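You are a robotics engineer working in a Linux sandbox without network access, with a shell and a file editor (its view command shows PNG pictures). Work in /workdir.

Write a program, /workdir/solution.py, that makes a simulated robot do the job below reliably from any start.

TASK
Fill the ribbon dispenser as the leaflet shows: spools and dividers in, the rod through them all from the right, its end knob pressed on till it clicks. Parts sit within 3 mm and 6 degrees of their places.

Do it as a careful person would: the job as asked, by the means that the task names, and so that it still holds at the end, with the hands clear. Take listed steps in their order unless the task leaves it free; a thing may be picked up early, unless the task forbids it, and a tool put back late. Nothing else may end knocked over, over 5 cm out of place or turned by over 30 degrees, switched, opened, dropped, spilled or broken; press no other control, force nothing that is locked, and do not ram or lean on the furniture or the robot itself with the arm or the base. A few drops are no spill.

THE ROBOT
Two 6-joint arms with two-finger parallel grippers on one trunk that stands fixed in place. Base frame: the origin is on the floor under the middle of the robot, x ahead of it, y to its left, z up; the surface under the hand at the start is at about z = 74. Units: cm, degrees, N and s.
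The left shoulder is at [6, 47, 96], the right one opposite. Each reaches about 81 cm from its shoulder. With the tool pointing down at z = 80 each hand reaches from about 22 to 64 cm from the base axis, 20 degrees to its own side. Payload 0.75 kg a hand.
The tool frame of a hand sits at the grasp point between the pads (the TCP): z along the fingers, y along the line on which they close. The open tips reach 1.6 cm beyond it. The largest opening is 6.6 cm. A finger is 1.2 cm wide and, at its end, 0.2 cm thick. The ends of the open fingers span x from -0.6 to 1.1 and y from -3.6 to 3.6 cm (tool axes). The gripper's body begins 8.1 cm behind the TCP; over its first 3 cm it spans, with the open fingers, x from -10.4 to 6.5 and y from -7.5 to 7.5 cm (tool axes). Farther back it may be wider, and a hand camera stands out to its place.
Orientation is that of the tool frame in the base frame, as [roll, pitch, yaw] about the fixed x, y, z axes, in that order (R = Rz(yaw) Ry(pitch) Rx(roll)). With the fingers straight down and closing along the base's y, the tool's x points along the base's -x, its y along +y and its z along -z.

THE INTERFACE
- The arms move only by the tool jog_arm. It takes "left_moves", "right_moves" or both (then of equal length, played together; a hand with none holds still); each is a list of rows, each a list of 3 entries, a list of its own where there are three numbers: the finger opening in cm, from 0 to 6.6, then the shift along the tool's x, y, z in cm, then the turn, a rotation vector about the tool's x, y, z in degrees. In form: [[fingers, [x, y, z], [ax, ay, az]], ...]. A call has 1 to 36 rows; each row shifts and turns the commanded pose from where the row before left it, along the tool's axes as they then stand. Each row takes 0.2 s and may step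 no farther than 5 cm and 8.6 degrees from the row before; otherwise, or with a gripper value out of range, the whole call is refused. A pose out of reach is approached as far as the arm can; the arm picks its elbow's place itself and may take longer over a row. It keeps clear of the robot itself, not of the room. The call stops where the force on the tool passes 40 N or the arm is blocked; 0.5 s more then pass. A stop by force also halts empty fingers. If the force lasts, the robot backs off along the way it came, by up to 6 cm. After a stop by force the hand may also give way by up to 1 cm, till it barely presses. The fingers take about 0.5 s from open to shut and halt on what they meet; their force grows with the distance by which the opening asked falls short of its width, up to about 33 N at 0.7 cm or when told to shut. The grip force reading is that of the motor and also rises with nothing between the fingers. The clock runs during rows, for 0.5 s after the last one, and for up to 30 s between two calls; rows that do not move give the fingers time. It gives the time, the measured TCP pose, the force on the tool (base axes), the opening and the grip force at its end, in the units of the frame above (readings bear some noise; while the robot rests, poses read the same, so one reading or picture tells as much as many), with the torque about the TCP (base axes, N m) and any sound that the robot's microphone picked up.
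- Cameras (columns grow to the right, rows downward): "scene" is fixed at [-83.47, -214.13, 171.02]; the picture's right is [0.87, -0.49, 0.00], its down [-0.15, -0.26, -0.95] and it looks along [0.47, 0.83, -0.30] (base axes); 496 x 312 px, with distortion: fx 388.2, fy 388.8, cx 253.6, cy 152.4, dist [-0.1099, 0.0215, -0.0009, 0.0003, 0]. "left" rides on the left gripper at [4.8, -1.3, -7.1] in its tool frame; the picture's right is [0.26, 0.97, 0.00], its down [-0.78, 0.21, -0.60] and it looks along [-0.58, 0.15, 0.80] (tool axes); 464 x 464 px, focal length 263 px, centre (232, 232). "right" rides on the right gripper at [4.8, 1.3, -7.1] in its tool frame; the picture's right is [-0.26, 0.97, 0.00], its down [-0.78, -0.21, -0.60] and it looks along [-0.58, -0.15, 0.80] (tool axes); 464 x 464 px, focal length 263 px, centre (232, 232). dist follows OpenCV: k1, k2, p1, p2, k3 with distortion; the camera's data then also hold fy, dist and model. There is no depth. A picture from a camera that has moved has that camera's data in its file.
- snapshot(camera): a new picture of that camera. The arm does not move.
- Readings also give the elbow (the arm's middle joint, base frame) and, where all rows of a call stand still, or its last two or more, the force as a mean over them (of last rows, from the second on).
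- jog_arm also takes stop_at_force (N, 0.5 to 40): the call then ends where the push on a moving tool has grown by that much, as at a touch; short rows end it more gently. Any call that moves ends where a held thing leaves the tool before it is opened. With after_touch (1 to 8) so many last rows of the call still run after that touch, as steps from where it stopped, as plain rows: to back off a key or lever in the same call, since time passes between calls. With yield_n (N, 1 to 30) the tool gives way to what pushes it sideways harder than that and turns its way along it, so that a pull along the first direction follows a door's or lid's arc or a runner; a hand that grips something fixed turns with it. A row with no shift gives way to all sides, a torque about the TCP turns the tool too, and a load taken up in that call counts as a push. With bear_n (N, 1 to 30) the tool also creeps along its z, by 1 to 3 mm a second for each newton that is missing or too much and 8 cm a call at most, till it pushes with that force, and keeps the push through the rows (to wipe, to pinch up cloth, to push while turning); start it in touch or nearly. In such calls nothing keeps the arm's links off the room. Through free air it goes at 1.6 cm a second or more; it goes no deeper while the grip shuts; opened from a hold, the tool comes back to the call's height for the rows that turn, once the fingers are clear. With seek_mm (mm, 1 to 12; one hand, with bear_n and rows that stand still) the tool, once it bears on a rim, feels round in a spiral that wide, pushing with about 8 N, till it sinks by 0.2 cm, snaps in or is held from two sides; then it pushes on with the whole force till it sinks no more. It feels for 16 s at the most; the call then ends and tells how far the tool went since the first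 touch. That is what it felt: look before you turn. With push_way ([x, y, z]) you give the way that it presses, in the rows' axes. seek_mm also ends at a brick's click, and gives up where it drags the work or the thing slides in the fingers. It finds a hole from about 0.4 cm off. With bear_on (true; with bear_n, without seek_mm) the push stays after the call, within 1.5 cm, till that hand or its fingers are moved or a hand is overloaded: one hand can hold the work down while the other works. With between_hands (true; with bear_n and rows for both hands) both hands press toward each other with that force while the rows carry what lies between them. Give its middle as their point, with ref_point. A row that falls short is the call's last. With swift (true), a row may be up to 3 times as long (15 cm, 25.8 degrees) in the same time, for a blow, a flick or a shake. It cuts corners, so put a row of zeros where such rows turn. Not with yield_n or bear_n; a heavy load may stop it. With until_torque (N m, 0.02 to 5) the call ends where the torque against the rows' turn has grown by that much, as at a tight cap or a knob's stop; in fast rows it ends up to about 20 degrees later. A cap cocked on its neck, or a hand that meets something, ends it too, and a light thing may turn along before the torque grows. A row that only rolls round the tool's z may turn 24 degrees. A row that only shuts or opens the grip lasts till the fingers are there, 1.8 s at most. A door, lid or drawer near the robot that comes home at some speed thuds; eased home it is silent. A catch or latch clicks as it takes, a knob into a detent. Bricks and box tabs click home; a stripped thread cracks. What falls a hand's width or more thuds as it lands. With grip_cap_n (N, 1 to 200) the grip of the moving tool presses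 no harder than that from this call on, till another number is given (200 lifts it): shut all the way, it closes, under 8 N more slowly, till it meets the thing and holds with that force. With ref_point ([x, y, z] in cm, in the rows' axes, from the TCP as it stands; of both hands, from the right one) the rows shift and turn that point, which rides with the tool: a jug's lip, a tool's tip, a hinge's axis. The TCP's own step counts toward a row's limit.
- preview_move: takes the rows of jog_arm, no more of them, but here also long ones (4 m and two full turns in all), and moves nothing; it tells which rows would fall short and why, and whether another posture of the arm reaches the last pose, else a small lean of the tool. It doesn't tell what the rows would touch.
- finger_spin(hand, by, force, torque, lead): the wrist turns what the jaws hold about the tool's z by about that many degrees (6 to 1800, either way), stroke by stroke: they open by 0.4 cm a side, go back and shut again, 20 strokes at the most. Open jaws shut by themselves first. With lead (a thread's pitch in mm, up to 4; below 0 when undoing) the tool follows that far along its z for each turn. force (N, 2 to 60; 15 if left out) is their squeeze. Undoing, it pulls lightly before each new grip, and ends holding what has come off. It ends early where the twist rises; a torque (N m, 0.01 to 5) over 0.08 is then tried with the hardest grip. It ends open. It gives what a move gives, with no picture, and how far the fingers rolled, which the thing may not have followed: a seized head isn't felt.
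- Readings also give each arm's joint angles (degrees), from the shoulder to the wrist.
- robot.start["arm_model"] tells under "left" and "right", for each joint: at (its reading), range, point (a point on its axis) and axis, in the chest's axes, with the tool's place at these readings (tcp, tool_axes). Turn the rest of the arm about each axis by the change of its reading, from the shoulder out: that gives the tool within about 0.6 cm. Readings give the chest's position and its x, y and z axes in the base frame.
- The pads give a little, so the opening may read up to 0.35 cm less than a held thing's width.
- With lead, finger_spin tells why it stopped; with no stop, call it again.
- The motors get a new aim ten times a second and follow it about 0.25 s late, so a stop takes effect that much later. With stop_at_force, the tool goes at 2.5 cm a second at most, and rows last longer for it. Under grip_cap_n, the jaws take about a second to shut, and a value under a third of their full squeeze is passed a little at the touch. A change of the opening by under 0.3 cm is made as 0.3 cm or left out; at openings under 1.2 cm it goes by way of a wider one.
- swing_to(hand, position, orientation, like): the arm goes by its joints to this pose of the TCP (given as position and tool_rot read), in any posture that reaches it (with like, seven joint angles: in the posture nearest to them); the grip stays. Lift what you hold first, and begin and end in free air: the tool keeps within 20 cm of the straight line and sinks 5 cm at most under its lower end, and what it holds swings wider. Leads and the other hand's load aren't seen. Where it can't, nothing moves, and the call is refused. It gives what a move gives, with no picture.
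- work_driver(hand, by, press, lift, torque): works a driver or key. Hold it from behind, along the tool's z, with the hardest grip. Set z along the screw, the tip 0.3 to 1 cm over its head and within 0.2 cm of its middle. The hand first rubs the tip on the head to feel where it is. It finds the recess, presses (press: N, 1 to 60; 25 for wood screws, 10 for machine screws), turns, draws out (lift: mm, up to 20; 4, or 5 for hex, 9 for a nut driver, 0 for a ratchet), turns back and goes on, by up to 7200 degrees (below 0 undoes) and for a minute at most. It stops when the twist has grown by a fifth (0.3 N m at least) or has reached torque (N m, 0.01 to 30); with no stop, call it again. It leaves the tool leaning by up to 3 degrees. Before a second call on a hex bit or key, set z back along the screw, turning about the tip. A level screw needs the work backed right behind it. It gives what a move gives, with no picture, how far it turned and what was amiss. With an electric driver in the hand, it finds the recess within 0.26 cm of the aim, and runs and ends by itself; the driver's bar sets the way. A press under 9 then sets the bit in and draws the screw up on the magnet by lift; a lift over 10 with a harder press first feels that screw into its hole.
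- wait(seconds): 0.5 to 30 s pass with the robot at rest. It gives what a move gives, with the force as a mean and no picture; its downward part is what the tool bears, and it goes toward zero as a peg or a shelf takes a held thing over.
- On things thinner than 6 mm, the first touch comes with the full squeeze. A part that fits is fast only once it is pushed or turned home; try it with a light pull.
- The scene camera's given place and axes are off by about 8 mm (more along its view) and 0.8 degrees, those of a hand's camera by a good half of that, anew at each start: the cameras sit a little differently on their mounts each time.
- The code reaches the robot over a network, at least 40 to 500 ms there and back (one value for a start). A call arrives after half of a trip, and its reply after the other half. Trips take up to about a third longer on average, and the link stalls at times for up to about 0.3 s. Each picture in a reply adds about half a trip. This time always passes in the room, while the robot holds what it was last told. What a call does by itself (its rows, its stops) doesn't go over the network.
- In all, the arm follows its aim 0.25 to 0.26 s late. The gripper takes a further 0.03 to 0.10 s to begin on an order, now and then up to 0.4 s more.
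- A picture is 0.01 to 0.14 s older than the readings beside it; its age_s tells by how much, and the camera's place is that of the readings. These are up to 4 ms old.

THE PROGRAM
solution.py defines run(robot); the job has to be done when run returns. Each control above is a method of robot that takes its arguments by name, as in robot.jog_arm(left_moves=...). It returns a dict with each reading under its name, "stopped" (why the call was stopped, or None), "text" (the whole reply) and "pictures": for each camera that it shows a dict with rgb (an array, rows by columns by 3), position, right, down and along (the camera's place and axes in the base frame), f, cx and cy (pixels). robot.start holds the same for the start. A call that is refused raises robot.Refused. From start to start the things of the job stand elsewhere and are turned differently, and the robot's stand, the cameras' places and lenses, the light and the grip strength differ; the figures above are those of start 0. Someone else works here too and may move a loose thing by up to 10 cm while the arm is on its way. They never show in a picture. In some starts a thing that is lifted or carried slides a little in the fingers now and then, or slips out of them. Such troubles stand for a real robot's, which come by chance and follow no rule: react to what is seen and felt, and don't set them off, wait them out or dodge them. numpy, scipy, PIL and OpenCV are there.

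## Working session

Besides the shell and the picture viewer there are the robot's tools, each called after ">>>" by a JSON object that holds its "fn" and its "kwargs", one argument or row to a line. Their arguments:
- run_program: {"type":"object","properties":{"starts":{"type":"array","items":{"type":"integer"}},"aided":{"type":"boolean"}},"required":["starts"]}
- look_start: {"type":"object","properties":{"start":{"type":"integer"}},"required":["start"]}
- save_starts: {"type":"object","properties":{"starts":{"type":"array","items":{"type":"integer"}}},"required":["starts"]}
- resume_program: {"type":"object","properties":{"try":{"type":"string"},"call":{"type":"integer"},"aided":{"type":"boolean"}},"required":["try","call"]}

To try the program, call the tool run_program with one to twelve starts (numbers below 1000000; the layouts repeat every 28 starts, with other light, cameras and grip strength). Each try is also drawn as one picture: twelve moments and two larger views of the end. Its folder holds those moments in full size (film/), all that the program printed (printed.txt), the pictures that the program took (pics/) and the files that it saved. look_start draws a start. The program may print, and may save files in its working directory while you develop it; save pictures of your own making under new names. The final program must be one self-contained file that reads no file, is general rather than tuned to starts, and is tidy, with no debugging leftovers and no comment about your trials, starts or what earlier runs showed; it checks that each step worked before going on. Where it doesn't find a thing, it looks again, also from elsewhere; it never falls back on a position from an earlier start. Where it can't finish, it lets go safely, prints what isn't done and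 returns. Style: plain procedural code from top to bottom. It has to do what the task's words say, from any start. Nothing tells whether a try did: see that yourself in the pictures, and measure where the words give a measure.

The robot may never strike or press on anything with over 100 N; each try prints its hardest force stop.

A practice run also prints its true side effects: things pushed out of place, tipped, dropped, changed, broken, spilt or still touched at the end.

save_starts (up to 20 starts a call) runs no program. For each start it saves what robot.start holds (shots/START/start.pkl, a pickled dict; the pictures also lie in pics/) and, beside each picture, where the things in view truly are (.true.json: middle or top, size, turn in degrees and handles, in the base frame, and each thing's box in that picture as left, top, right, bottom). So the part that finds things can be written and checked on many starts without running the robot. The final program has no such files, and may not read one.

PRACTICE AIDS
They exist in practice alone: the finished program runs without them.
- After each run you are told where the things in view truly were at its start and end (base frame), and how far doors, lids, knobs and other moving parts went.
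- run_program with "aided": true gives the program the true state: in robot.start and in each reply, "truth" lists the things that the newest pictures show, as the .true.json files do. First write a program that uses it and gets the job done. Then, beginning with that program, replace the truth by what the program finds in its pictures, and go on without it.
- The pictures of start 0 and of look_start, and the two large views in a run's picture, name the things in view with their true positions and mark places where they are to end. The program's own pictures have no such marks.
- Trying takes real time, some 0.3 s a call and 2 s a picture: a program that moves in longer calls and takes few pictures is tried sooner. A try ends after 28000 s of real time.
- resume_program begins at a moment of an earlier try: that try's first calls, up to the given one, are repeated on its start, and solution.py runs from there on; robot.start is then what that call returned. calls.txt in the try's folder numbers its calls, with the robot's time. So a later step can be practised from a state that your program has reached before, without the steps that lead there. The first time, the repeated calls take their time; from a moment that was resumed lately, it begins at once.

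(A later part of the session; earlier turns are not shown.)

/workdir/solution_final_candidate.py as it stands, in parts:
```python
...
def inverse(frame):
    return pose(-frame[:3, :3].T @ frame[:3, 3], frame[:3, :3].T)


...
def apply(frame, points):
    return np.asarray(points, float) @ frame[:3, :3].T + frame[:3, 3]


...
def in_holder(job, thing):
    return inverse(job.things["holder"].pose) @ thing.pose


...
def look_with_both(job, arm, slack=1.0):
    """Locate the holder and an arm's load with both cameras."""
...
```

View /workdir/v/m1.png

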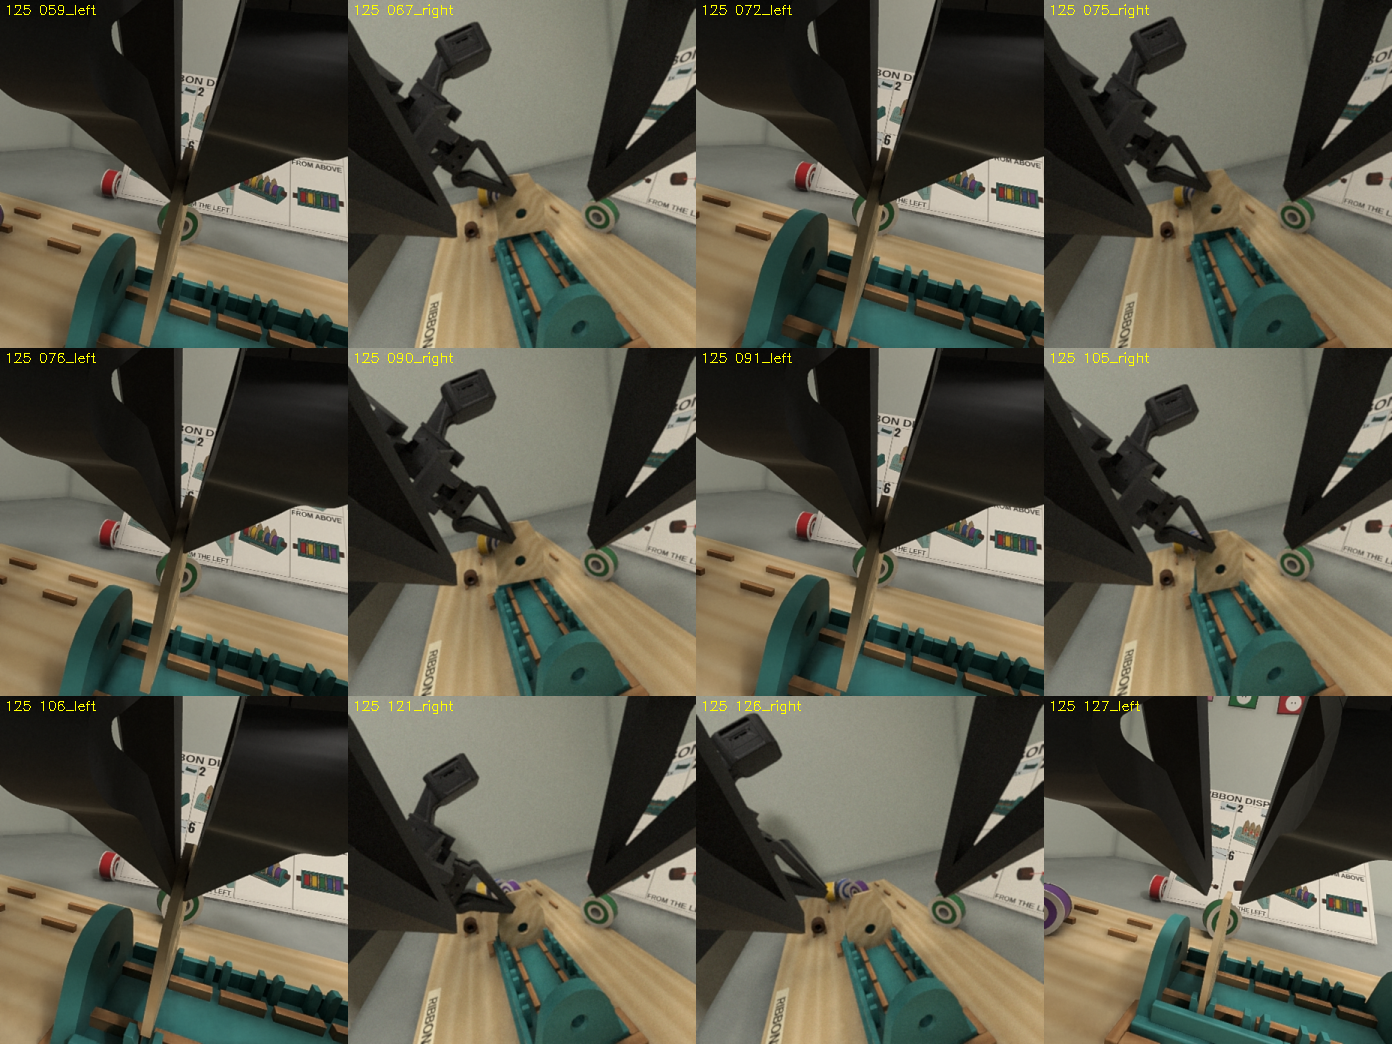

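View /workdir/v/m.png

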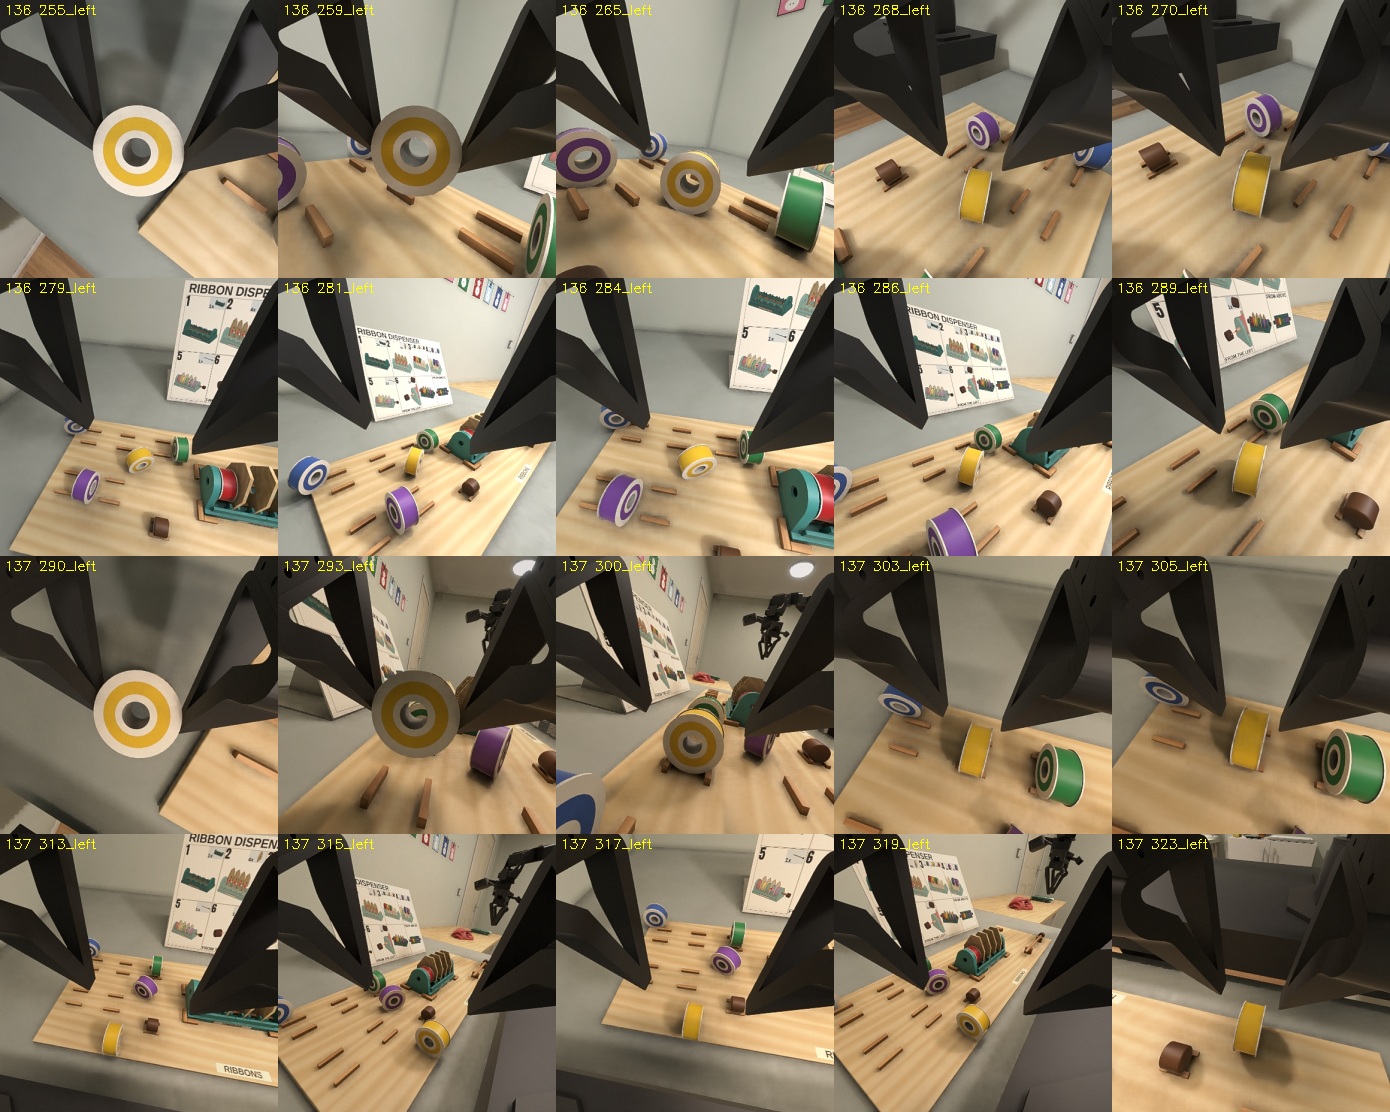

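```bash
cd /workdir && cat dev/hooks.py && cat dev/att.py && cat lg.sh && cat build.py | head -40
```

```text
# ---- dev hooks
import sys,time,pickle,traceback
sys.path.insert(0,'/workdir/dev')
import util as _u
np.set_printoptions(suppress=True,linewidth=200,precision=2)
DEV=Record(n=0,t0=time.time(),log=open('log.txt','w'),pic=0,job=None,sim=0,truth=None,cpu=0)
def say(*a):
    print(f'[{DEV.n}]',*a,file=DEV.log,flush=True)
def tell(*a):
    print(f'[{DEV.n}]',*a);say(*a)
def p6(P):
    return f"{P[:3,3]} r{(Rotation.from_matrix(P[:3,:3]).as_euler('xyz',degrees=True)).round(1)}"
class Proxy:
    def __init__(s,r): s.r=r;s.start=r.start;s.Refused=r.Refused
    def __getattr__(s,k):
        f=getattr(s.r,k)
        def g(**kw):
            if getattr(DEV,'open_from',None):
                for q in kw.get('left_moves',kw.get('right_moves'))[DEV.open_from[0]:]: q[0]=DEV.open_from[1]
            r=f(**kw);DEV.n+=1;DEV.sim=r.get('time',DEV.sim);DEV.last=r
            if 'truth' in r: DEV.truth=r['truth']
            if k!='snapshot':
                sides=[h for h in ('left','right') if h+'_moves' in kw]
                t=r['text'];extra=[l for l in t.split('\n') if l.strip() and not l.startswith(('time:','left_','right_','chest ','left joints allow','right joints allow'))]+[q for q in r if q not in ('stopped','text','time','pictures','truth') and not q.startswith(('left_','right_','chest ','left joints','right joints'))]
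                say('   ',k,' '.join(f"{h} {len(kw[h+'_moves'])} rows w{r[h+'_gripper_width']} gf{r[h+'_gripper_force']} F{r[h+'_force']}" for h in sides),{a:b for a,b in kw.items() if 'moves' not in a} or '',r['stopped'] or '',[e[:200] for e in extra] or '')
            return r
        return g
def _wrap(name,after):
    f=globals()[name]
    def g(*a,**k):
        r=f(*a,**k);after(r,*a,**k);return r
    globals()[name]=g
def _al(r,*a): DEV.fit=r
_wrap('align',_al)
def _lk(v,job,arm):
    DEV.pic+=1;v.tag=f'{DEV.n:03d}{arm.side[0]}';f=DEV.fit
    say(f'look {v.tag} share {f.share:.2f} sup {f.support:.0f} step {f.step[:3]} {f.step[3:]/DEG} off {arm.offsets} tool {p6(tool_pose(arm))}')
    DEV.views=getattr(DEV,'views',[])[-3:]+[v];_draw(job,v)
def _draw(job,v):
    if DRAW and hasattr(v,'tag'): cv2.imwrite(f'o{v.tag}.jpg',_u.overlay(v,besides(job),2,g=globals()),[1,88])
_wrap('look',_lk)
def _lo(r,job,thing,views,*a):
    f=DEV.fit;say(f'locate {thing.name} {r} share {f.share:.2f} sup {f.support:.0f} step {f.step[:3]} {f.step[3:]/DEG} -> {p6(thing.pose)}')
    if thing.name!='holder':
        for v in views: _draw(job,v)
_wrap('locate',_lo)
def _fs(r,job,c,views,spot=None):
    f=DEV.fit;say('find',c.name,r,p6(c.pose) if r else '')
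    if spot is not None:
        rb,job.robot=job.robot,None
        for v in views: v.likeness={}
        pickle.dump((job,c.name,views,spot,truths(c.name)),open(f'find{DEV.n:03d}.pkl','wb'));job.robot=rb
        say('   truth',truths(c.name))
    if r:
        for v in views: _draw(job,v)
_wrap('find',_fs)
def _bg(r,job,thing,views,g,d): say('best_guess',thing.name,len(g),r,p6(thing.pose) if r else '')
_wrap('best_guess',_bg)
def _bgr(r,job,arms,thing,*a): say('best_grips',thing.name,len(r),*[f'{g.arm.side} cost {g.cost:.2f} w {g.width} o {g.opening} final {g.final} {p6(g.tool)}' for g in r[:1]])
_wrap('best_grips',_bgr)
def _me(r,job,g,*a): say('meeting',g.side,p6(r[0]) if r else None)
_wrap('meeting',_me)
# deliberate test drops: DEV.drops[(name, side)] = part of the first long carry at which the fingers open
DEV.drops={};DEV.open_from=None
_send0=send
def send(job,aims,**k):
    for side,rows in aims.items():
        arm=job.arms[side]
        if arm.held and len(rows)>(11 if arm.held.name[:3]=="div" else 6) and "travel" in [f.name for f in traceback.extract_stack()] and (arm.held.name,side) in DEV.drops:
            n=max(1,int(DEV.drops.pop((arm.held.name,side))*(len(rows)-2)));DEV.open_from=n,min(6.6,arm.width+1.0)
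            _send0(job,{side:rows[:n+2]},**k);DEV.open_from=None
            job.robot.wait(seconds=0.5);set_fingers(job,arm,0.0)
            say('test drop did not fall');return 'test'
    return _send0(job,aims,**k)
def _sl(r,job,arm,goal,*a,**k):
    s,an=miss_at(arm,goal,TIP);say(f'  move {arm.side} miss {s} {an:.1f} tip {apply(tool_pose(arm),TIP)}'+(f' load {p6(arm.held.pose)}' if arm.held else ''))
_wrap('slide',_sl);_wrap('travel',_sl)
def _cc(r,job,arm): say('calibrate',arm.side,r,f'{DEV.fit.share:.2f}',DEV.fit.step[:3],DEV.fit.step[3:]/DEG)
_wrap('calibrate_camera',_cc)
def checkpoint(job,tag):
    r,job.robot=job.robot,None
    pickle.dump((job,DEV.n),open(f'ck_{tag}.pkl','wb'));job.robot=r
    say(f'=== checkpoint {tag} call {DEV.n} real {time.time()-DEV.t0:.0f} cpu {time.process_time():.0f} sim {DEV.sim}')
def restore(robot,path):
    job,DEV.n=pickle.load(open('/workdir/runs/'+path,'rb'));job.robot=Proxy(robot)
    return job
DRAW=True
DEV.data=[]
def _sd(r,job,aims,**k):
    if getattr(DEV,'keep',False):
        DEV.data.append({h:(backward(a,a.command),a.joints.copy(),np.array(r.get(h+'_mean force',r[h+'_force'])),np.array(r[h+'_moment']),a.shoulder) for h,a in job.arms.items()})
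        pickle.dump(DEV.data,open('data.pkl','wb'))
_wrap('send',_sd)
def truths(name):
    key={'div':'spool divider','rod':'spool rod','kno':'end knob'}.get(name[:3],name+' satin spool')
    T=DEV.truth and (DEV.truth['things'] if isinstance(DEV.truth,dict) else DEV.truth) or []
    H=[t['centre'] for t in T if t['name']=='ribbon dispenser board']
    if H: DEV.O=np.array(H[0])*[1,1,0]+[0,0,74.9]
    return [(np.round(t['centre']-DEV.O,1).tolist(),t['yaw'],t['tilt']) for t in T if t['name']==key and not (name[:3]=='div' and t['tilt']<1 and abs(t['yaw'])==90)]
def attempt(job, step, *arguments, tries=8):
    th=arguments[0] if arguments and hasattr(arguments[0],'pose') else None
    for number in range(tries):
        try:
            if number: back_off(job)
            elif th is not None: before(job,step,th)
            step(job, *arguments)
            checkpoint(job,step.__name__[:6]+(th.name.replace('divider ','') if th else ''))
            if step is survey: truths('rod')
            return True
        except Trouble as trouble:
            checkpoint(job,f't{DEV.n}')
            tell("Trouble:", trouble, p6(th.pose) if isinstance(trouble,Dropped) and th else '')
            if str(trouble).endswith('not to be seen'): break
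    return False
def before(job,step,th): pass
def seed(robot): return np.random.default_rng(int(abs(robot.start['left_position'][0])*1000+abs(robot.start['right_position'][1])*100000))
_run=run
def run(robot):
    DEV.rng=seed(robot)
    try: _run(Proxy(robot))
    except Exception: tell(traceback.format_exc()[-900:])
    say('END')
#!/bin/bash
# lg.sh run[_startS] from to  [pattern-to-drop]: compact log between call numbers
r=${1%%_*}; s=""; [[ $1 == *_* ]] && s=${1##*_}
awk -v a=$2 -v b=$3 '{n=substr($1,2)+0; if($1 ~ /^\[[0-9]+\]$/) cur=n; if(cur>=a && cur<=b) print}' /workdir/runs/$(printf %03d $r)_start${s:-*}/log.txt | grep -vE "${4:-^NONE}" | sed -E 's/  +/ /g; s/\[ /[/g; s/ \]/]/g; s/ off \[[^]]*\]//; s/jog_arm //' | cut -c1-${W:-190}
# usage: build.py [tail file]  -> solution.py
import sys,glob
parts=[open(f).read().rstrip('\n') for f in sorted(glob.glob('/workdir/src/*.py'))]
s='\n\n\n'.join(parts)+'\n'
for f in sys.argv[1:]: s+='\n\n'+open(f).read()
compile(s,'solution.py','exec')
open('/workdir/solution.py','w').write(s)
print(len(s.splitlines()),'lines')
import symtable,builtins
top=symtable.symtable(s,'s','exec');known={x.get_name() for x in top.get_symbols() if x.is_assigned() or x.is_imported() or x.is_namespace()}|set(dir(builtins));used=set()
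def walk(t):
    for x in t.get_symbols():
        if x.is_global() and x.is_referenced():
            used.add(x.get_name())
            if x.get_name() not in known: print('UNDEFINED',x.get_name(),'in',t.get_name())
    for c in t.get_children(): walk(c)
walk(top)
if len(sys.argv)==1: print('unused:',sorted(known-used-set(dir(builtins))))
```

```bash
cd /workdir && cp -r src src_v4 && python3 build.py dev/hooks.py dev/att.py && cat > dev/divonly.py <<'EOF'
def before(job,step,th):
    if step is not place_divider: raise SystemError('dividers only')
EOF
python3 build.py dev/hooks.py dev/att.py dev/divonly.py
```

```text
2258 lines
2262 lines
```

>>> {"fn": "run_program", "kwargs": {
  "starts": [125,112,130],
  "aided": true
}}

```text
start 125: the program ran to its end; ended at 332 s after 190 calls; force stops 0; side effects: none; picture: runs/034_start125/film.png
truly, at the start (base frame, cm): red satin spool middle [64.8, 24.1, 76.5], turned 94.0 degrees; yellow satin spool middle [38.8, 32.2, 77.4], turned 161.0 degrees; green satin spool middle [54.1, 9.7, 77.4], turned -150.0 degrees; blue satin spool middle [42.4, 31.4, 77.4], turned 104.0 degrees; purple satin spool middle [44.3, 27.3, 77.4], turned 29.0 degrees; spool divider middle [50.5, -11.2, 78.8], turned -90.0 degrees; spool divider middle [50.5, -15.7, 78.8], turned -90.0 degrees; spool divider middle [50.5, -20.2, 78.8], turned -90.0 degrees; spool divider middle [50.5, -24.7, 78.8], turned -90.0 degrees; spool rod middle [32.6, -17.8, 76.9], turned 180.0 degrees; end knob middle [34.7, 19.3, 76.3], turned -133.0 degrees; ribbon holder middle [41.7, 3.8, 78.1], turned -90.0 degrees; ribbon dispenser board middle [41.7, 3.8, 75.5], turned -90.0 degrees
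truly, at the end (base frame, cm): red satin spool middle [64.8, 24.1, 76.5], turned 94.0 degrees; yellow satin spool middle [38.8, 32.2, 77.4], turned 161.0 degrees; green satin spool middle [54.1, 9.7, 77.4], turned -150.0 degrees; blue satin spool middle [42.4, 31.4, 77.4], turned 104.0 degrees; purple satin spool middle [44.3, 27.3, 77.4], turned 29.0 degrees; spool divider middle [41.8, 8.7, 80.0], turned 90.0 degrees; spool divider middle [41.8, 5.5, 80.0], turned 90.0 degrees; spool divider middle [41.8, 2.3, 80.0], turned 90.0 degrees; spool divider middle [41.8, -0.9, 80.0], turned 90.0 degrees; spool rod middle [32.6, -17.8, 76.9], turned 180.0 degrees; end knob middle [34.7, 19.3, 76.3], turned -133.0 degrees; ribbon holder middle [41.8, 3.9, 78.1], turned -90.0 degrees; ribbon dispenser board middle [41.7, 3.8, 75.5], turned -90.0 degrees; leaflet middle [75.7, 3.0, 87.3], turned -84.0 degrees
[190] Traceback (most recent call last):
  File "solution.py", line 2256, in run
    try: _run(Proxy(robot))
         ~~~~^^^^^^^^^^^^^^
  File "solution.py", line 2128, in run
    while steps and attempt(job, steps[0][0], job.things[steps[0][1]]):
                    ~~~~~~~^^^^^^^^^^^^^^^^^^^^^^^^^^^^^^^^^^^^^^^^^^^
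  File "solution.py", line 2241, in attempt
    elif th is not None: before(job,step,th)
                         ~~~~~~^^^^^^^^^^^^^
  File "solution.py", line 2262, in before
    if step is not place_divider: raise SystemError('dividers only')
                                  ^^^^^^^^^^^^^^^^^^^^^^^^^^^^^^^^^^
SystemError: dividers only

start 112: the program ran to its end; ended at 337 s after 205 calls; force stops 0; side effects: none; picture: runs/034_start112/film.png
truly, at the start (base frame, cm): red satin spool middle [57.9, 38.8, 76.5], turned 104.0 degrees; yellow satin spool middle [38.7, 40.8, 77.6], turned -90.0 degrees; green satin spool middle [60.3, 30.8, 76.5], turned 167.0 degrees; blue satin spool middle [54.2, 43.9, 77.4], turned 61.0 degrees; purple satin spool middle [36.8, 37.1, 77.4], turned 7.0 degrees; spool divider middle [50.5, -6.2, 78.8], turned -90.0 degrees; spool divider middle [50.5, -10.7, 78.8], turned -90.0 degrees; spool divider middle [50.5, -15.2, 78.8], turned -90.0 degrees; spool divider middle [50.5, -19.7, 78.8], turned -90.0 degrees; spool rod middle [32.6, -12.8, 76.9], turned -180.0 degrees; ribbon holder middle [41.7, 8.8, 78.1], turned -90.0 degrees; ribbon dispenser board middle [41.7, 8.8, 75.5], turned -90.0 degrees; leaflet middle [68.1, 1.1, 87.3], turned -91.0 degrees
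truly, at the end (base frame, cm): red satin spool middle [57.9, 38.8, 76.5], turned 104.0 degrees; yellow satin spool middle [38.7, 40.8, 77.6], turned -90.0 degrees; green satin spool middle [60.3, 30.8, 76.5], turned 167.0 degrees; blue satin spool middle [54.2, 43.9, 77.4], turned 61.0 degrees; purple satin spool middle [36.8, 37.1, 77.4], turned 7.0 degrees; spool divider middle [41.8, 13.6, 80.0], turned 90.0 degrees; spool divider middle [41.9, 10.5, 80.0], turned 90.0 degrees; spool divider middle [41.9, 7.3, 80.0], turned 90.0 degrees; spool divider middle [41.9, 4.0, 80.0], turned 90.0 degrees; spool rod middle [32.6, -12.8, 76.9], turned -180.0 degrees; end knob middle [34.7, 24.3, 76.3], turned -87.0 degrees; ribbon holder middle [41.8, 8.9, 78.1], turned -90.0 degrees; ribbon dispenser board middle [41.7, 8.8, 75.5], turned -90.0 degrees; leaflet middle [68.1, 1.1, 87.3], turned -91.0 degrees
[99] Trouble: the divider 2 does not go into its slot 
[205] Traceback (most recent call last):
  File "solution.py", line 2256, in run
    try: _run(Proxy(robot))
         ~~~~^^^^^^^^^^^^^^
  File "solution.py", line 2128, in run
    while steps and attempt(job, steps[0][0], job.things[steps[0][1]]):
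                    ~~~~~~~^^^^^^^^^^^^^^^^^^^^^^^^^^^^^^^^^^^^^^^^^^^
  File "solution.py", line 2241, in attempt
    elif th is not None: before(job,step,th)
                         ~~~~~~^^^^^^^^^^^^^
  File "solution.py", line 2262, in before
    if step is not place_divider: raise SystemError('dividers only')
                                  ^^^^^^^^^^^^^^^^^^^^^^^^^^^^^^^^^^
SystemError: dividers only

start 130: the program ran to its end; ended at 322 s after 179 calls; force stops 0; side effects: none; picture: runs/034_start130/film.png
truly, at the start (base frame, cm): red satin spool middle [58.3, 25.1, 77.4], turned -22.0 degrees; yellow satin spool middle [44.8, 31.5, 77.4], turned -85.0 degrees; green satin spool middle [58.1, 11.6, 77.4], turned -107.0 degrees; blue satin spool middle [64.3, 32.3, 76.5], turned -64.0 degrees; purple satin spool middle [43.7, 27.8, 77.6], turned -90.0 degrees; spool divider middle [55.5, -11.2, 78.8], turned -90.0 degrees; spool divider middle [55.5, -15.7, 78.8], turned -90.0 degrees; spool divider middle [55.5, -20.2, 78.8], turned -90.0 degrees; spool divider middle [55.5, -24.7, 78.8], turned -90.0 degrees; spool rod middle [37.6, -17.8, 76.9], turned -180.0 degrees; end knob middle [39.7, 19.3, 76.3], turned -90.0 degrees; ribbon holder middle [46.7, 3.8, 78.1], turned -90.0 degrees; ribbon dispenser board middle [46.7, 3.8, 75.5], turned -90.0 degrees
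truly, at the end (base frame, cm): red satin spool middle [58.3, 25.1, 77.4], turned -22.0 degrees; yellow satin spool middle [44.8, 31.5, 77.4], turned -85.0 degrees; green satin spool middle [58.1, 11.6, 77.4], turned -107.0 degrees; blue satin spool middle [64.3, 32.3, 76.5], turned -64.0 degrees; purple satin spool middle [43.7, 27.8, 77.6], turned -90.0 degrees; spool divider middle [46.8, 8.6, 80.0], turned 90.0 degrees; spool divider middle [46.8, 5.5, 80.0], turned 90.0 degrees; spool divider middle [46.8, 2.3, 80.0], turned 90.0 degrees; spool divider middle [46.7, -1.0, 80.0], turned 90.0 degrees; spool rod middle [37.6, -17.8, 76.9], turned -180.0 degrees; end knob middle [39.7, 19.3, 76.3], turned -90.0 degrees; ribbon holder middle [46.8, 3.9, 78.1], turned -90.0 degrees; ribbon dispenser board middle [46.7, 3.8, 75.5], turned -90.0 degrees; leaflet middle [76.8, 3.1, 87.3], turned -96.0 degrees
[179] Traceback (most recent call last):
  File "solution.py", line 2256, in run
    try: _run(Proxy(robot))
         ~~~~^^^^^^^^^^^^^^
  File "solution.py", line 2128, in run
    while steps and attempt(job, steps[0][0], job.things[steps[0][1]]):
                    ~~~~~~~^^^^^^^^^^^^^^^^^^^^^^^^^^^^^^^^^^^^^^^^^^^
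  File "solution.py", line 2241, in attempt
    elif th is not None: before(job,step,th)
                         ~~~~~~^^^^^^^^^^^^^
  File "solution.py", line 2262, in before
    if step is not place_divider: raise SystemError('dividers only')
                                  ^^^^^^^^^^^^^^^^^^^^^^^^^^^^^^^^^^
SystemError: dividers only
```

```bash
cd /workdir && W=200 ./lg.sh 34_112 84 112 "locate holder|best_grips"
```

```text
[84] left 30 rows w0.31 gf33.5 F[-2.1, 2.9, 1.2] 
[84] move left miss [0.07 0.61 -0.34] 1.5 tip [-0.2 2.22 9.96] load [-0.09 2.35 4.39] r[1.3 8.1 1.]
[85] look 085r share 0.75 sup 443 step [-0.04 -0.03 0.02] [-0.06 -0.05 0.01] tool [-2.16 -13.03 15.29] r[179.9 40. -95.2]
[86] look 086l share 0.84 sup 297 step [-0. 0.04 -0.02] [-0.02 0.13 -0.06] tool [-0.96 2.19 11.32] r[178.3 41.9 179.6]
[86] locate divider 2 True share 0.66 sup 134 step [0.03 -0.02 0.02] [0.13 1.28 0.01] -> [-0.15 2.33 4.31] r[1.2 9.3 0.9]
[87] left 2 rows w0.31 gf33.4 F[0.2, -1.4, 1.4] 
[87] move left miss [0.11 0.29 -0.06] 0.9 tip [-0.15 1.93 9.57] load [-0.04 1.98 3.97] r[0.8 8.1 0.5]
[88] left 2 rows w0.31 gf33.1 F[2.5, -4.2, -1.6] 
[88] move left miss [0.06 0.25 -0.19] 0.6 tip [-0.21 1.89 9.44] load [-0.08 1.9 3.84] r[0.3 8. 0.4]
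[89] left 2 rows w0.31 gf33.1 F[0.1, 0.1, -2.6] 
[89] move left miss [0.02 0.18 -0.2] 0.4 tip [-0.25 1.82 9.43] load [-0.14 1.81 3.83] r[0.1 8.2 0.3]
[90] left 2 rows w0.31 gf33.2 F[1.5, -1.4, -2.3] 
[90] move left miss [0.15 0.04 -0.01] 0.6 tip [-0.11 1.68 9.62] load [0.04 1.68 4.02] r[0.3 7.7 -0.4]
[91] left 2 rows w0.31 gf33.1 F[-0.1, 1.2, -1.6] 
[91] move left miss [-0. 0.13 -0.14] 0.3 tip [-0.26 1.77 9.49] load [-0.16 1.77 3.89] r[0.2 8.2 0.]
[92] left 2 rows w0.31 gf33.5 F[0.2, 1.9, -0.2] 
[92] move left miss [0.04 0.1 -0.07] 0.3 tip [-0.22 1.74 9.56] load [-0.11 1.72 3.96] r[0.1 8.1 0.2]
[93] look 093r share 0.76 sup 443 step [-0.01 -0.03 0.02] [-0.05 -0.05 0.02] tool [-2.09 -13.05 15.31] r[179.9 40.1 -95.2]
[94] look 094l share 0.83 sup 287 step [-0.02 -0. -0.05] [0.06 0.08 -0.04] tool [-1.03 1.73 10.97] r[179.9 43.4 -179.7]
[94] locate divider 2 True share 0.67 sup 135 step [0.02 0.01 0.03] [-0.02 -0.07 0.06] -> [-0.04 1.73 3.95] r[0. 7.8 0.2]
[95] left 2 rows w0.31 gf33.1 F[-0.6, -0.6, -2.3] 
[95] move left miss [0.09 0.05 -0.01] 0.3 tip [-0.16 1.68 9.66] load [-0.02 1.67 4.02] r[0.1 7.8 0.2]
[96] left 7 rows w0.31 gf33.4 F[-1.0, 0.0, 5.2] 
[96] move left miss [0.17 -0.04 0.45] 0.8 tip [-0.09 1.59 8.37] load [0.1 1.58 2.74] r[0. 7.3 -0.3]
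[97] look 097r share 0.77 sup 419 step [-0. -0.02 0.03] [-0.06 -0.01 0.03] tool [-2.06 -13.05 15.31] r[180. 40.1 -95.2]
[98] look 098l share 0.83 sup 278 step [0.01 0.02 -0.01] [0.01 0.09 -0.07] tool [-0.92 1.58 9.72] r[179.9 44. 179.7]
[98] locate divider 2 True share 0.70 sup 143 step [-0.06 0. -0.05] [-0.62 0.04 -0.07] -> [0.15 1.62 2.78] r[0.4 7.2 0.2]
[99] left 2 rows w0.31 gf33.1 F[-0.1, 0.2, -2.9] 
[99] move left miss [-0.05 0.02 -0.23] 0.5 tip [-0.09 1.6 9.82] load [0.08 1.67 4.26] r[0.8 7.5 0.4]
[99] === checkpoint t99 call 99 real 112 cpu 29 sim 168.4
[99] Trouble: the divider 2 does not go into its slot 
[100] left 5 rows w0.31 gf33.1 F[1.9, -3.9, -2.3] 
[100] move left miss [0.02 0.06 -0.1] 0.3 tip [-0.25 1.68 10.19] load [-0.13 1.69 4.63] r[0.1 8.1 0.2]
[101] look 101r share 0.80 sup 471 step [-0. 0. 0.03] [-0.06 -0.05 0.08] tool [-2.04 -13.07 15.32] r[180. 40.1 -95.2]
[102] look 102l share 0.81 sup 273 step [-0.01 0.05 -0.05] [-0.03 0.07 0.02] tool [-1.08 1.73 11.56] r[-179.7 43.2 -179.9]
[102] locate divider 2 True share 0.63 sup 134 step [0.19 -0.03 0.21] [0.74 1.66 -0.18] -> [-0.26 1.64 4.33] r[-0.5 9.7 -0.3]
[103] left 2 rows w0.31 gf32.7 F[0.8, 0.4, 1.3] 
[103] move left miss [0.06 0.04 0.06] 0.2 tip [-0.21 1.71 9.93] load [-0.06 1.67 4.09] r[0. 7.9 -0.2]
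[104] look 104r share 0.80 sup 465 step [-0.02 0. 0.02] [-0.07 -0.07 0.05] tool [-2.03 -13.07 15.34] r[-180. 40. -95.2]
[105] look 105l share 0.83 sup 252 step [0.02 0.01 -0.02] [0.02 0.07 0.] tool [-1.06 1.7 11.27] r[179.5 45.1 179.3]
[105] locate divider 2 True share 0.64 sup 131 step [-0.01 0.02 -0.03] [-0.1 0.04 0.18] -> [-0.02 1.72 4.1] r[0.3 7.8 -0.4]
[106] left 7 rows w0.31 gf32.7 F[0.2, 0.0, 2.2] 
[106] move left miss [0.07 -0.01 0.08] 0.1 tip [-0.18 1.64 8.17] load [-0.06 1.61 2.36] r[-0.1 7.9 -0.]
[107] left 2 rows w0.31 gf32.9 F[-4.7, 4.0, 3.6] 
[107] move left miss [-0.22 -0.01 0.02] 0.3 tip [-0.11 1.63 8.11] load [-0. 1.62 2.3] r[0. 8.2 -0.1]
[108] left 6 rows w0.31 gf33.0 F[0.3, -0.4, 1.5] 
[108] move left miss [-0.09 -0.09 0.] 0.2 tip [-0.84 1.56 7.44] load [0.08 1.55 1.7] r[0.1 0.1 -0.1]
[109] left 2 rows w0.31 gf32.9 F[-1.0, -0.6, 3.7] 
[109] move left miss [0.03 -0.01 0.12] 0.2 tip [-0.86 1.63 7.01] load [0.09 1.62 1.27] r[0.1 -0.2 -0.1]
[110] look 110r share 0.80 sup 446 step [-0.01 -0.02 0.02] [-0.06 -0.07 0.06] tool [-2.01 -13.08 15.33] r[-180. 40. -95.2]
[111] look 111l share 0.82 sup 315 step [-0.01 0. -0.01] [0.03 0.05 -0.] tool [-1.89 1.61 8.23] r[179.7 53.2 179.7]
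[111] locate divider 2 True share 0.67 sup 118 step [0.02 0.01 -0.02] [-0.15 0.46 0.16] -> [0.07 1.64 1.26] r[0.3 0.2 -0.2]
[112] left 2 rows w1.51 gf0.1 F[1.1, -0.1, 1.5] 
```

```bash
cd /workdir && grep -l "does not go into" runs/*/printed.txt | tr '\n' ' '; echo; for f in $(grep -l "does not go into" runs/*/log.txt); do echo $f; grep "does not go into" $f; done
```

```text
runs/020_start52/printed.txt runs/022_start39/printed.txt runs/028_start66/printed.txt runs/032_start107/printed.txt runs/033_start112/printed.txt runs/033_start125/printed.txt runs/033_start130/printed.txt runs/034_start112/printed.txt 
runs/020_start52/log.txt
[137] Trouble: the divider 3 does not go into its slot 
runs/022_start39/log.txt
[252] Trouble: the divider 3 does not go into its slot 
runs/028_start66/log.txt
[156] Trouble: the divider 2 does not go into its slot 
runs/032_start107/log.txt
[190] Trouble: the divider 4 does not go into its slot 
runs/034_start112/log.txt
[99] Trouble: the divider 2 does not go into its slot 
```

```bash
cd /workdir && for a in "32_107 183 190" "28_66 149 156" "22_39 245 252" "20_52 130 137"; do echo "== $a"; W=170 ./lg.sh $a "locate holder|best_grips|look |checkpoint"; done
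cat > dev/dips.py <<'EOF'
import re,glob,numpy as np
rows=[]
for f in sorted(glob.glob('runs/0[23]*/log.txt')):
    L=[l for l in open(f) if 'move left miss' in l and 'load' in l or 'locate divider' in l]
    for i,l in enumerate(L):
        if 'move left' not in l: continue
        n=[float(x) for x in re.findall(r'-?\d+\.\d*(?:e-?\d+)?',l.split('miss')[1])]
        if len(n)<13: continue
        m,load,rot=n[:3],n[7:10],n[10:13]
        if 2.0<load[2]<3.3 and 5<rot[1]<11 and abs(load[0])<0.6 and 'move left' in L[i-1]+L[i-2] :
            p=[float(x) for x in re.findall(r'-?\d+\.\d*(?:e-?\d+)?',L[i-1].split('->' if 'locate' in L[i-1] else 'load')[1])]
            if p[2]>3.5 and p[2]<4.4:
                cx=load[0]+3.1*np.cos(np.radians(rot[1]));cz=load[2]-3.1*np.sin(np.radians(rot[1]))
                px=p[0]+3.1*np.cos(np.radians(p[4]))
                rows.append([px,cx,cz,*m])
R=np.array(rows);np.set_printoptions(precision=3,suppress=True)
print(len(R));print('mean',R.mean(0));print('sd',R.std(0));print('min',R.min(0));print('max',R.max(0))
print(R[np.argsort(-R[:,1])[:10]])
EOF
python3 dev/dips.py
```

```text
== 32_107 183 190
[183] left 2 rows w0.33 gf27.8 F[-0.4, 2.0, -1.1] 
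[183] move left miss [-0.16 0.05 -0.17] 0.5 tip [-0.38 -4.69 9.46] load [-0.31 -4.71 3.86] r[-0. 8.4 0.2]
[184] left 2 rows w0.33 gf27.7 F[-0.7, 0.5, -0.5] 
[184] move left miss [-0.04 -0.03 0.03] 0.3 tip [-0.26 -4.77 9.66] load [-0.15 -4.77 4.06] r[0.2 8. -0.2]
[185] left 7 rows w0.33 gf27.6 F[-0.2, 0.1, 0.6] 
[185] move left miss [-0.03 0.07 0.22] 0.2 tip [-0.25 -4.67 8.11] load [-0.13 -4.67 2.5] r[0.1 7.9 0.1]
[186] left 2 rows w0.33 gf27.7 F[-2.0, 4.6, 1.9] 
[186] move left miss [-0.4 0.03 0.05] 0.4 tip [-0.25 -4.71 7.93] load [-0.15 -4.7 2.33] r[0.3 8.1 -0.1]
[187] left 6 rows w0.33 gf27.7 F[-0.7, 1.0, 5.4] 
[187] move left miss [-0.21 -0.09 0.67] 0.4 tip [-0.89 -4.83 7.91] load [0.03 -4.86 2.38] r[-0.1 -0.2 -0.3]
[189] locate divider 4 True share 0.78 sup 143 step [-0.01 -0.01 -0.04] [-0.67 1.43 0.12] -> [-0.11 -4.8 2.35] r[0.5 1.2 0.1]
[190] left 6 rows w0.33 gf28.4 F[0.0, 0.4, -2.3] 
[190] move left miss [-0.17 0.21 -0.21] 0.7 tip [-1.03 -4.61 9.82] load [-0.33 -4.53 4.29] r[1.1 1.7 0.2]
[190] Trouble: the divider 4 does not go into its slot 
== 28_66 149 156
[149] left 2 rows w0.32 gf32.9 F[0.2, -1.8, -2.0] 
[149] move left miss [0.06 0.1 -0.09] 0.4 tip [-0.31 1.71 9.45] load [-0.08 1.75 3.94] r[0.4 8. 0.1]
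[150] left 2 rows w0.32 gf32.7 F[1.7, -2.8, -3.0] 
[150] move left miss [0.06 0.01 -0.02] 0.1 tip [-0.31 1.61 9.52] load [-0.08 1.63 4.01] r[0.1 7.9 -0.]
[152] locate divider 2 True share 0.74 sup 164 step [0.01 -0. 0.01] [0.04 0.06 -0.] -> [-0.07 1.6 3.97] r[0. 8. -0.1]
[153] left 7 rows w0.32 gf33.1 F[-1.4, 0.7, 6.4] 
[153] move left miss [0.25 -0.09 0.5] 0.9 tip [-0.11 1.52 8.3] load [0.2 1.5 2.79] r[-0.2 7.1 0.]
[155] locate divider 2 True share 0.73 sup 151 step [-0.01 -0. -0.01] [-0.35 -0.15 -0.03] -> [0.18 1.54 2.74] r[-0. 7.1 0.4]
[156] left 2 rows w0.32 gf33.0 F[1.0, -0.7, -3.1] 
[156] move left miss [0.08 -0.15 -0.02] 0.4 tip [-0.05 1.38 9.99] load [0.29 1.36 4.49] r[-0.3 6.8 0.5]
[156] Trouble: the divider 2 does not go into its slot 
== 22_39 245 252
[245] locate divider 3 True share 0.76 sup 175 step [0.05 0. 0.02] [-0.09 0.27 0.03] -> [-0.16 -1.41 3.86] r[0.2 8.2 0.4]
[246] left 2 rows w0.34 gf22.2 F[3.4, -6.9, -1.6] 
[246] move left miss [0.02 0.11 -0.29] 0.3 tip [-0.43 -1.44 9.8] load [-0.11 -1.42 3.74] r[0.3 8.1 -0.1]
[247] left 2 rows w0.34 gf22.0 F[-0.9, 1.1, -3.2] 
[247] move left miss [-0.08 0.09 -0.26] 0.5 tip [-0.53 -1.46 9.82] load [-0.25 -1.47 3.77] r[0. 8.4 0.3]
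[248] left 2 rows w0.34 gf22.5 F[3.4, -5.3, -2.6] 
[248] move left miss [0.03 -0.03 -0.07] 0.2 tip [-0.42 -1.58 10.01] load [-0.11 -1.6 3.96] r[-0.1 8.2 0.]
[249] left 7 rows w0.34 gf21.9 F[1.5, -0.9, 1.6] 
[249] move left miss [0.08 -0.06 0.37] 0.5 tip [-0.37 -1.61 8.71] load [-0.01 -1.66 2.66] r[-0.4 7.7 -0.1]
[251] locate divider 3 True share 0.78 sup 177 step [-0.06 0.01 -0.04] [-0.22 0.03 -0.] -> [0. -1.62 2.68] r[-0.3 7.7 0.]
[252] left 2 rows w0.34 gf21.6 F[-0.6, 0.5, -3.3] 
[252] move left miss [-0.05 0.08 -0.26] 0.6 tip [-0.41 -1.51 10.21] load [-0.05 -1.49 4.23] r[0.2 7.8 -0.2]
[252] Trouble: the divider 3 does not go into its slot 
== 20_52 130 137
[131] locate divider 3 True share 0.76 sup 162 step [0.03 0. 0.02] [0.09 -0.1 -0.01] -> [0.07 -1.48 3.8] r[-0.1 8.1 -0.1]
[132] left 2 rows w0.31 gf33.5 F[-0.7, 2.0, -2.3] 
[132] move left miss [-0.04 0.05 -0.24] 0.3 tip [-0.34 -1.49 9.57] load [-0.17 -1.47 3.79] r[0.2 8.2 -0.1]
[133] left 2 rows w0.31 gf32.7 F[-0.2, 1.3, -0.5] 
[133] move left miss [0.1 -0.03 0.02] 0.2 tip [-0.21 -1.57 9.83] load [-0. -1.56 4.06] r[0.1 7.9 0.1]
[134] left 7 rows w0.31 gf33.3 F[-0.1, -0.4, 3.9] 
[134] move left miss [0.18 -0.02 0.51] 0.8 tip [-0.12 -1.56 8.56] load [0.15 -1.56 2.79] r[-0.1 7.3 0.2]
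[136] locate divider 3 True share 0.76 sup 169 step [-0. 0. 0.01] [-0.08 0.11 0.11] -> [0.19 -1.54 2.76] r[0.1 7.3 0.1]
[137] left 2 rows w0.31 gf33.0 F[1.0, -1.0, -2.5] 
[137] move left miss [-0.05 0.11 -0.28] 0.6 tip [-0.14 -1.44 10.] load [0.11 -1.38 4.22] r[0.5 7.5 0.4]
[137] Trouble: the divider 3 does not go into its slot 
217
mean [2.946 2.953 1.87  0.018 0.018 0.018]
sd [0.066 0.083 0.129 0.066 0.048 0.123]
min [ 2.788  2.698  1.578 -0.23  -0.17  -0.28 ]
max [3.082 3.276 2.407 0.25  0.17  0.51 ]
[[ 3.     3.276  2.407  0.25  -0.09   0.5  ]
 [ 3.071  3.225  2.396  0.18  -0.02   0.51 ]
 [ 3.051  3.175  2.346  0.17  -0.04   0.45 ]
 [ 3.04   3.122  1.945  0.14  -0.05   0.07 ]
 [ 2.909  3.112  1.935  0.18   0.02   0.07 ]
 [ 3.02   3.111  1.989  0.14   0.01   0.13 ]
 [ 3.051  3.102  2.035  0.12  -0.06   0.17 ]
 [ 2.981  3.093  1.935  0.12   0.07   0.06 ]
 [ 3.041  3.093  1.98   0.1    0.01   0.11 ]
 [ 2.95   3.092  1.865  0.1    0.04  -0.01 ]]
```

```bash
cd /workdir && cat > dev/replay125.py <<'EOF'
import sys,json,pickle,cv2,numpy as np
sys.path.insert(0,'/workdir')
import importlib.util
spec=importlib.util.spec_from_file_location('fin','/workdir/solution_final_candidate.py');S=importlib.util.module_from_spec(spec);spec.loader.exec_module(S)
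from scipy.spatial.transform import Rotation
np.set_printoptions(precision=2,suppress=True)
job,_=pickle.load(open('/workdir/runs/034_start125/ck_survey.pkl','rb'))
P='/workdir/runs/033_start125/pics/'
class R:
    n=0
    def snapshot(s,camera):
        d=json.load(open(f'{P}{s.n:03d}_{camera}.json'));d['rgb']=cv2.imread(f'{P}{s.n:03d}_{camera}.png')[...,::-1];s.n+=1
        return {'pictures':{camera:d}}
job.robot=R()
d=job.things['divider 1'];L=job.left
L.held=d;L.hold=S.inverse(S.DIVIDER_GRIP);L.width=0.32;job.right.width=6.6
for n,tag in ((58,'hover'),(58,'hover'),(67,'aim'),(71,'MISS'),(75,'hover'),(79,'aim'),(82,'MISS'),(87,'hover'),(90,'aim'),(94,'MISS'),(98,'hover'),(102,'aim'),(105,'MISS'),(110,'hover'),(114,'aim'),(121,'in')):
    job.robot.n=n
    S.look_with_both(job,L,1)
    w=S.in_holder(job,d)
    print(n,tag,'foot',w[:3,3],'rot',Rotation.from_matrix(w[:3,:3]).as_euler('xyz',degrees=True),'far',S.apply(w,S.FAR_CORNER),'near',S.apply(w,-S.FAR_CORNER))
EOF
python3 dev/replay125.py
```

```text
58 hover foot [-0.64  4.94  4.56] rot [0.27 8.97 0.22] far [2.42 4.95 4.08] near [-3.7   4.92  5.04]
58 hover foot [-0.64  4.94  4.55] rot [0.33 8.78 0.21] far [2.43 4.95 4.07] near [-3.7   4.93  5.02]
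67 aim foot [-0.19  4.7   4.02] rot [-0.11  7.5   0.07] far [2.88 4.71 3.62] near [-3.26  4.7   4.43]
71 MISS foot [0.05 4.73 2.75] rot [-0.02  7.52  0.49] far [3.12 4.76 2.34] near [-3.02  4.71  3.15]
75 hover foot [-0.07  4.91  4.54] rot [0.14 7.41 0.04] far [3.   4.91 4.14] near [-3.15  4.91  4.93]
79 aim foot [-0.19  4.74  4.1 ] rot [0.08 7.78 0.09] far [2.88 4.75 3.68] near [-3.26  4.74  4.52]
82 MISS foot [0.16 4.44 3.5 ] rot [0.02 6.52 0.54] far [3.24 4.47 3.14] near [-2.92  4.41  3.85]
87 hover foot [0.11 4.69 4.61] rot [-0.76  6.81 -0.26] far [3.19 4.67 4.24] near [-2.97  4.7   4.98]
90 aim foot [-0.26  4.76  4.09] rot [0.05 7.89 0.24] far [2.81 4.78 3.67] near [-3.33  4.75  4.52]
94 MISS foot [0.22 4.42 3.49] rot [-0.06  6.33  0.23] far [3.3  4.43 3.15] near [-2.86  4.41  3.83]
98 hover foot [0.03 4.71 4.79] rot [-0.51  6.81 -0.1 ] far [3.11 4.71 4.42] near [-3.05  4.72  5.16]
102 aim foot [-0.19  4.82  4.15] rot [ 0.01  8.1  -0.04] far [2.88 4.82 3.71] near [-3.26  4.82  4.59]
105 MISS foot [0.03 4.74 2.78] rot [0.33 7.81 0.3 ] far [3.1  4.76 2.35] near [-3.04  4.73  3.2 ]
110 hover foot [-0.12  4.72  4.7 ] rot [-0.2   7.73 -0.12] far [2.96 4.71 4.28] near [-3.19  4.72  5.12]
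114 aim foot [-0.13  4.77  4.09] rot [-0.18  7.82  0.23] far [2.94 4.78 3.67] near [-3.2   4.76  4.51]
121 in foot [0.02 4.84 1.33] rot [ 0.5   0.54 -0.11] far [3.12 4.84 1.3 ] near [-3.08  4.85  1.36]
```

```bash
cd /workdir && cat > dev/dips2.py <<'EOF'
import re,glob,sys,numpy as np
rows=[]
num=lambda s:[float(x) for x in re.findall(r'-?\d+\.\d*(?:e-?\d+)?',s)]
files=sorted(f for p in sys.argv[1:] for f in glob.glob(f'runs/{p}*/log.txt'))
for f in files:
    L=[l for l in open(f) if 'move left miss' in l and 'load' in l or 'locate divider' in l]
    for i,l in enumerate(L):
        if 'move left' not in l or i<2: continue
        n=num(l.split('miss')[1])
        if len(n)<13: continue
        load,rot=n[7:10],n[10:13]
        if 2.0<load[2]<3.7 and 5<rot[1]<11 and abs(load[0])<0.7:
            p=num(L[i-1].split('->' if 'locate' in L[i-1] else 'load')[1])
            if 3.7<p[2]<4.4 and p[2]-load[2]>0.45:
                out=[]
                for q in L[i:i+4]:
                    if 'move left' not in q: break
                    n=num(q.split('miss')[1]);out+=[n[7]+3.1*np.cos(np.radians(n[11])),n[1],n[2]]
                rows.append(out+[np.nan]*(12-len(out)))
R=np.array(rows);np.set_printoptions(precision=2,suppress=True,linewidth=150)
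print(len(R),'dips; columns: corner x, y miss, z miss for dip | slide | level | down; blocked at stage',[int((R[:,k]>0.35).sum()) for k in (2,5,8,11)])
for nm,fn in (('mean',np.nanmean),('sd  ',np.nanstd),('min ',np.nanmin),('max ',np.nanmax)): print(nm,fn(R,0))
print('lowest level x',np.sort(R[:,6])[:8]);print('lowest slide x',np.sort(R[:,3])[:8])
EOF
python3 dev/dips2.py 02 03; grep -n "def insert_divider" -B6 -A26 src/*.py | cut -d- -f2- | cut -c1-140; grep -n "clicked=False" src/*.py
```

```text
218 dips; columns: corner x, y miss, z miss for dip | slide | level | down; blocked at stage [4, 0, 1, 0]
mean [ 2.95  0.02  0.02  3.09 -0.04 -0.06  3.19 -0.03 -0.03  3.18 -0.01  0.09]
sd   [0.08 0.05 0.13 0.04 0.05 0.1  0.05 0.06 0.12 0.05 0.05 0.06]
min  [ 2.7  -0.17 -0.41  2.9  -0.18 -0.44  2.82 -0.27 -0.51  2.84 -0.25 -0.26]
max  [3.28 0.22 0.51 3.2  0.15 0.23 3.31 0.16 0.67 3.29 0.11 0.34]
lowest level x [2.82 3.05 3.05 3.07 3.09 3.11 3.11 3.12]
lowest slide x [2.9  2.92 2.98 2.99 2.99 2.99 3.01 3.01]
100-
101-def tipped(job, slot, x, z):
102-    """A divider tipped ahead in its slot, with its far corner at this place."""
103-    return seat_of(job, slot, z, x) @ pose(axes=turn(Y, 8)) @ pose(-FAR_CORNER)
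104-
105-
src/h_divider.py:106:def insert_divider(job, divider, slot):
107-    """Dip a divider's far corner between the ribs, slide it to the far wall, then level it and set it down."""
108-    left = job.left
109-    hover = joints_for(left, holding(left, tipped(job, slot, 2.9, 4.3)))
110-    watch(job, job.right, seat_of(job, slot, 4)[:3, 3], 70, 30, 24, avoid=load_at(left, hover))
111-    travel(job, left, tool_pose(left, hover))
112-    for slack in (1, 0.5):
113-        look_with_both(job, left, slack)
114-        steady(job, left, tipped(job, slot, 2.9, 3.6), (0.14, 0.1, 0.2), FAR_CORNER)
115-    for where in (tipped(job, slot, 2.9, 1.85), tipped(job, slot, 3.27, 1.85),
116-                  seat_of(job, slot, 1.7, 0.15), seat_of(job, slot, FLOOR_Z - 0.05)):
117-        bring(job, left, where, 0.5, touching=True)
118-        if miss_at(left, holding(left, where), apply(left.hold, FAR_CORNER))[0][2] > 0.35:
119-            break
120-    look_with_both(job, left)
121-    if not sits(job, divider, slot, FLOOR_Z, 0.4):
122-        lift(job, left, 4.5 - divider.pose[2, 3])
123-        raise Trouble(f"the {divider.name} does not go into its slot")
124-    let_go(job, left, 1.5)
125-    divider.pose = seat_of(job, slot, FLOOR_Z)
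126-    divider.lost = not locate(job, divider, [look(job, job.right), look(job, left)], spread(0.15, 1.5))
127-
128-
129-def place_divider(job, divider):
130-    slot = SLOTS[divider.name]
131-    if divider.lost:
132-        seek(job, divider)
src/g_start.py:6:    job = Record(robot=robot, arms=arms, things={}, room=[], clicked=False, **arms)
```

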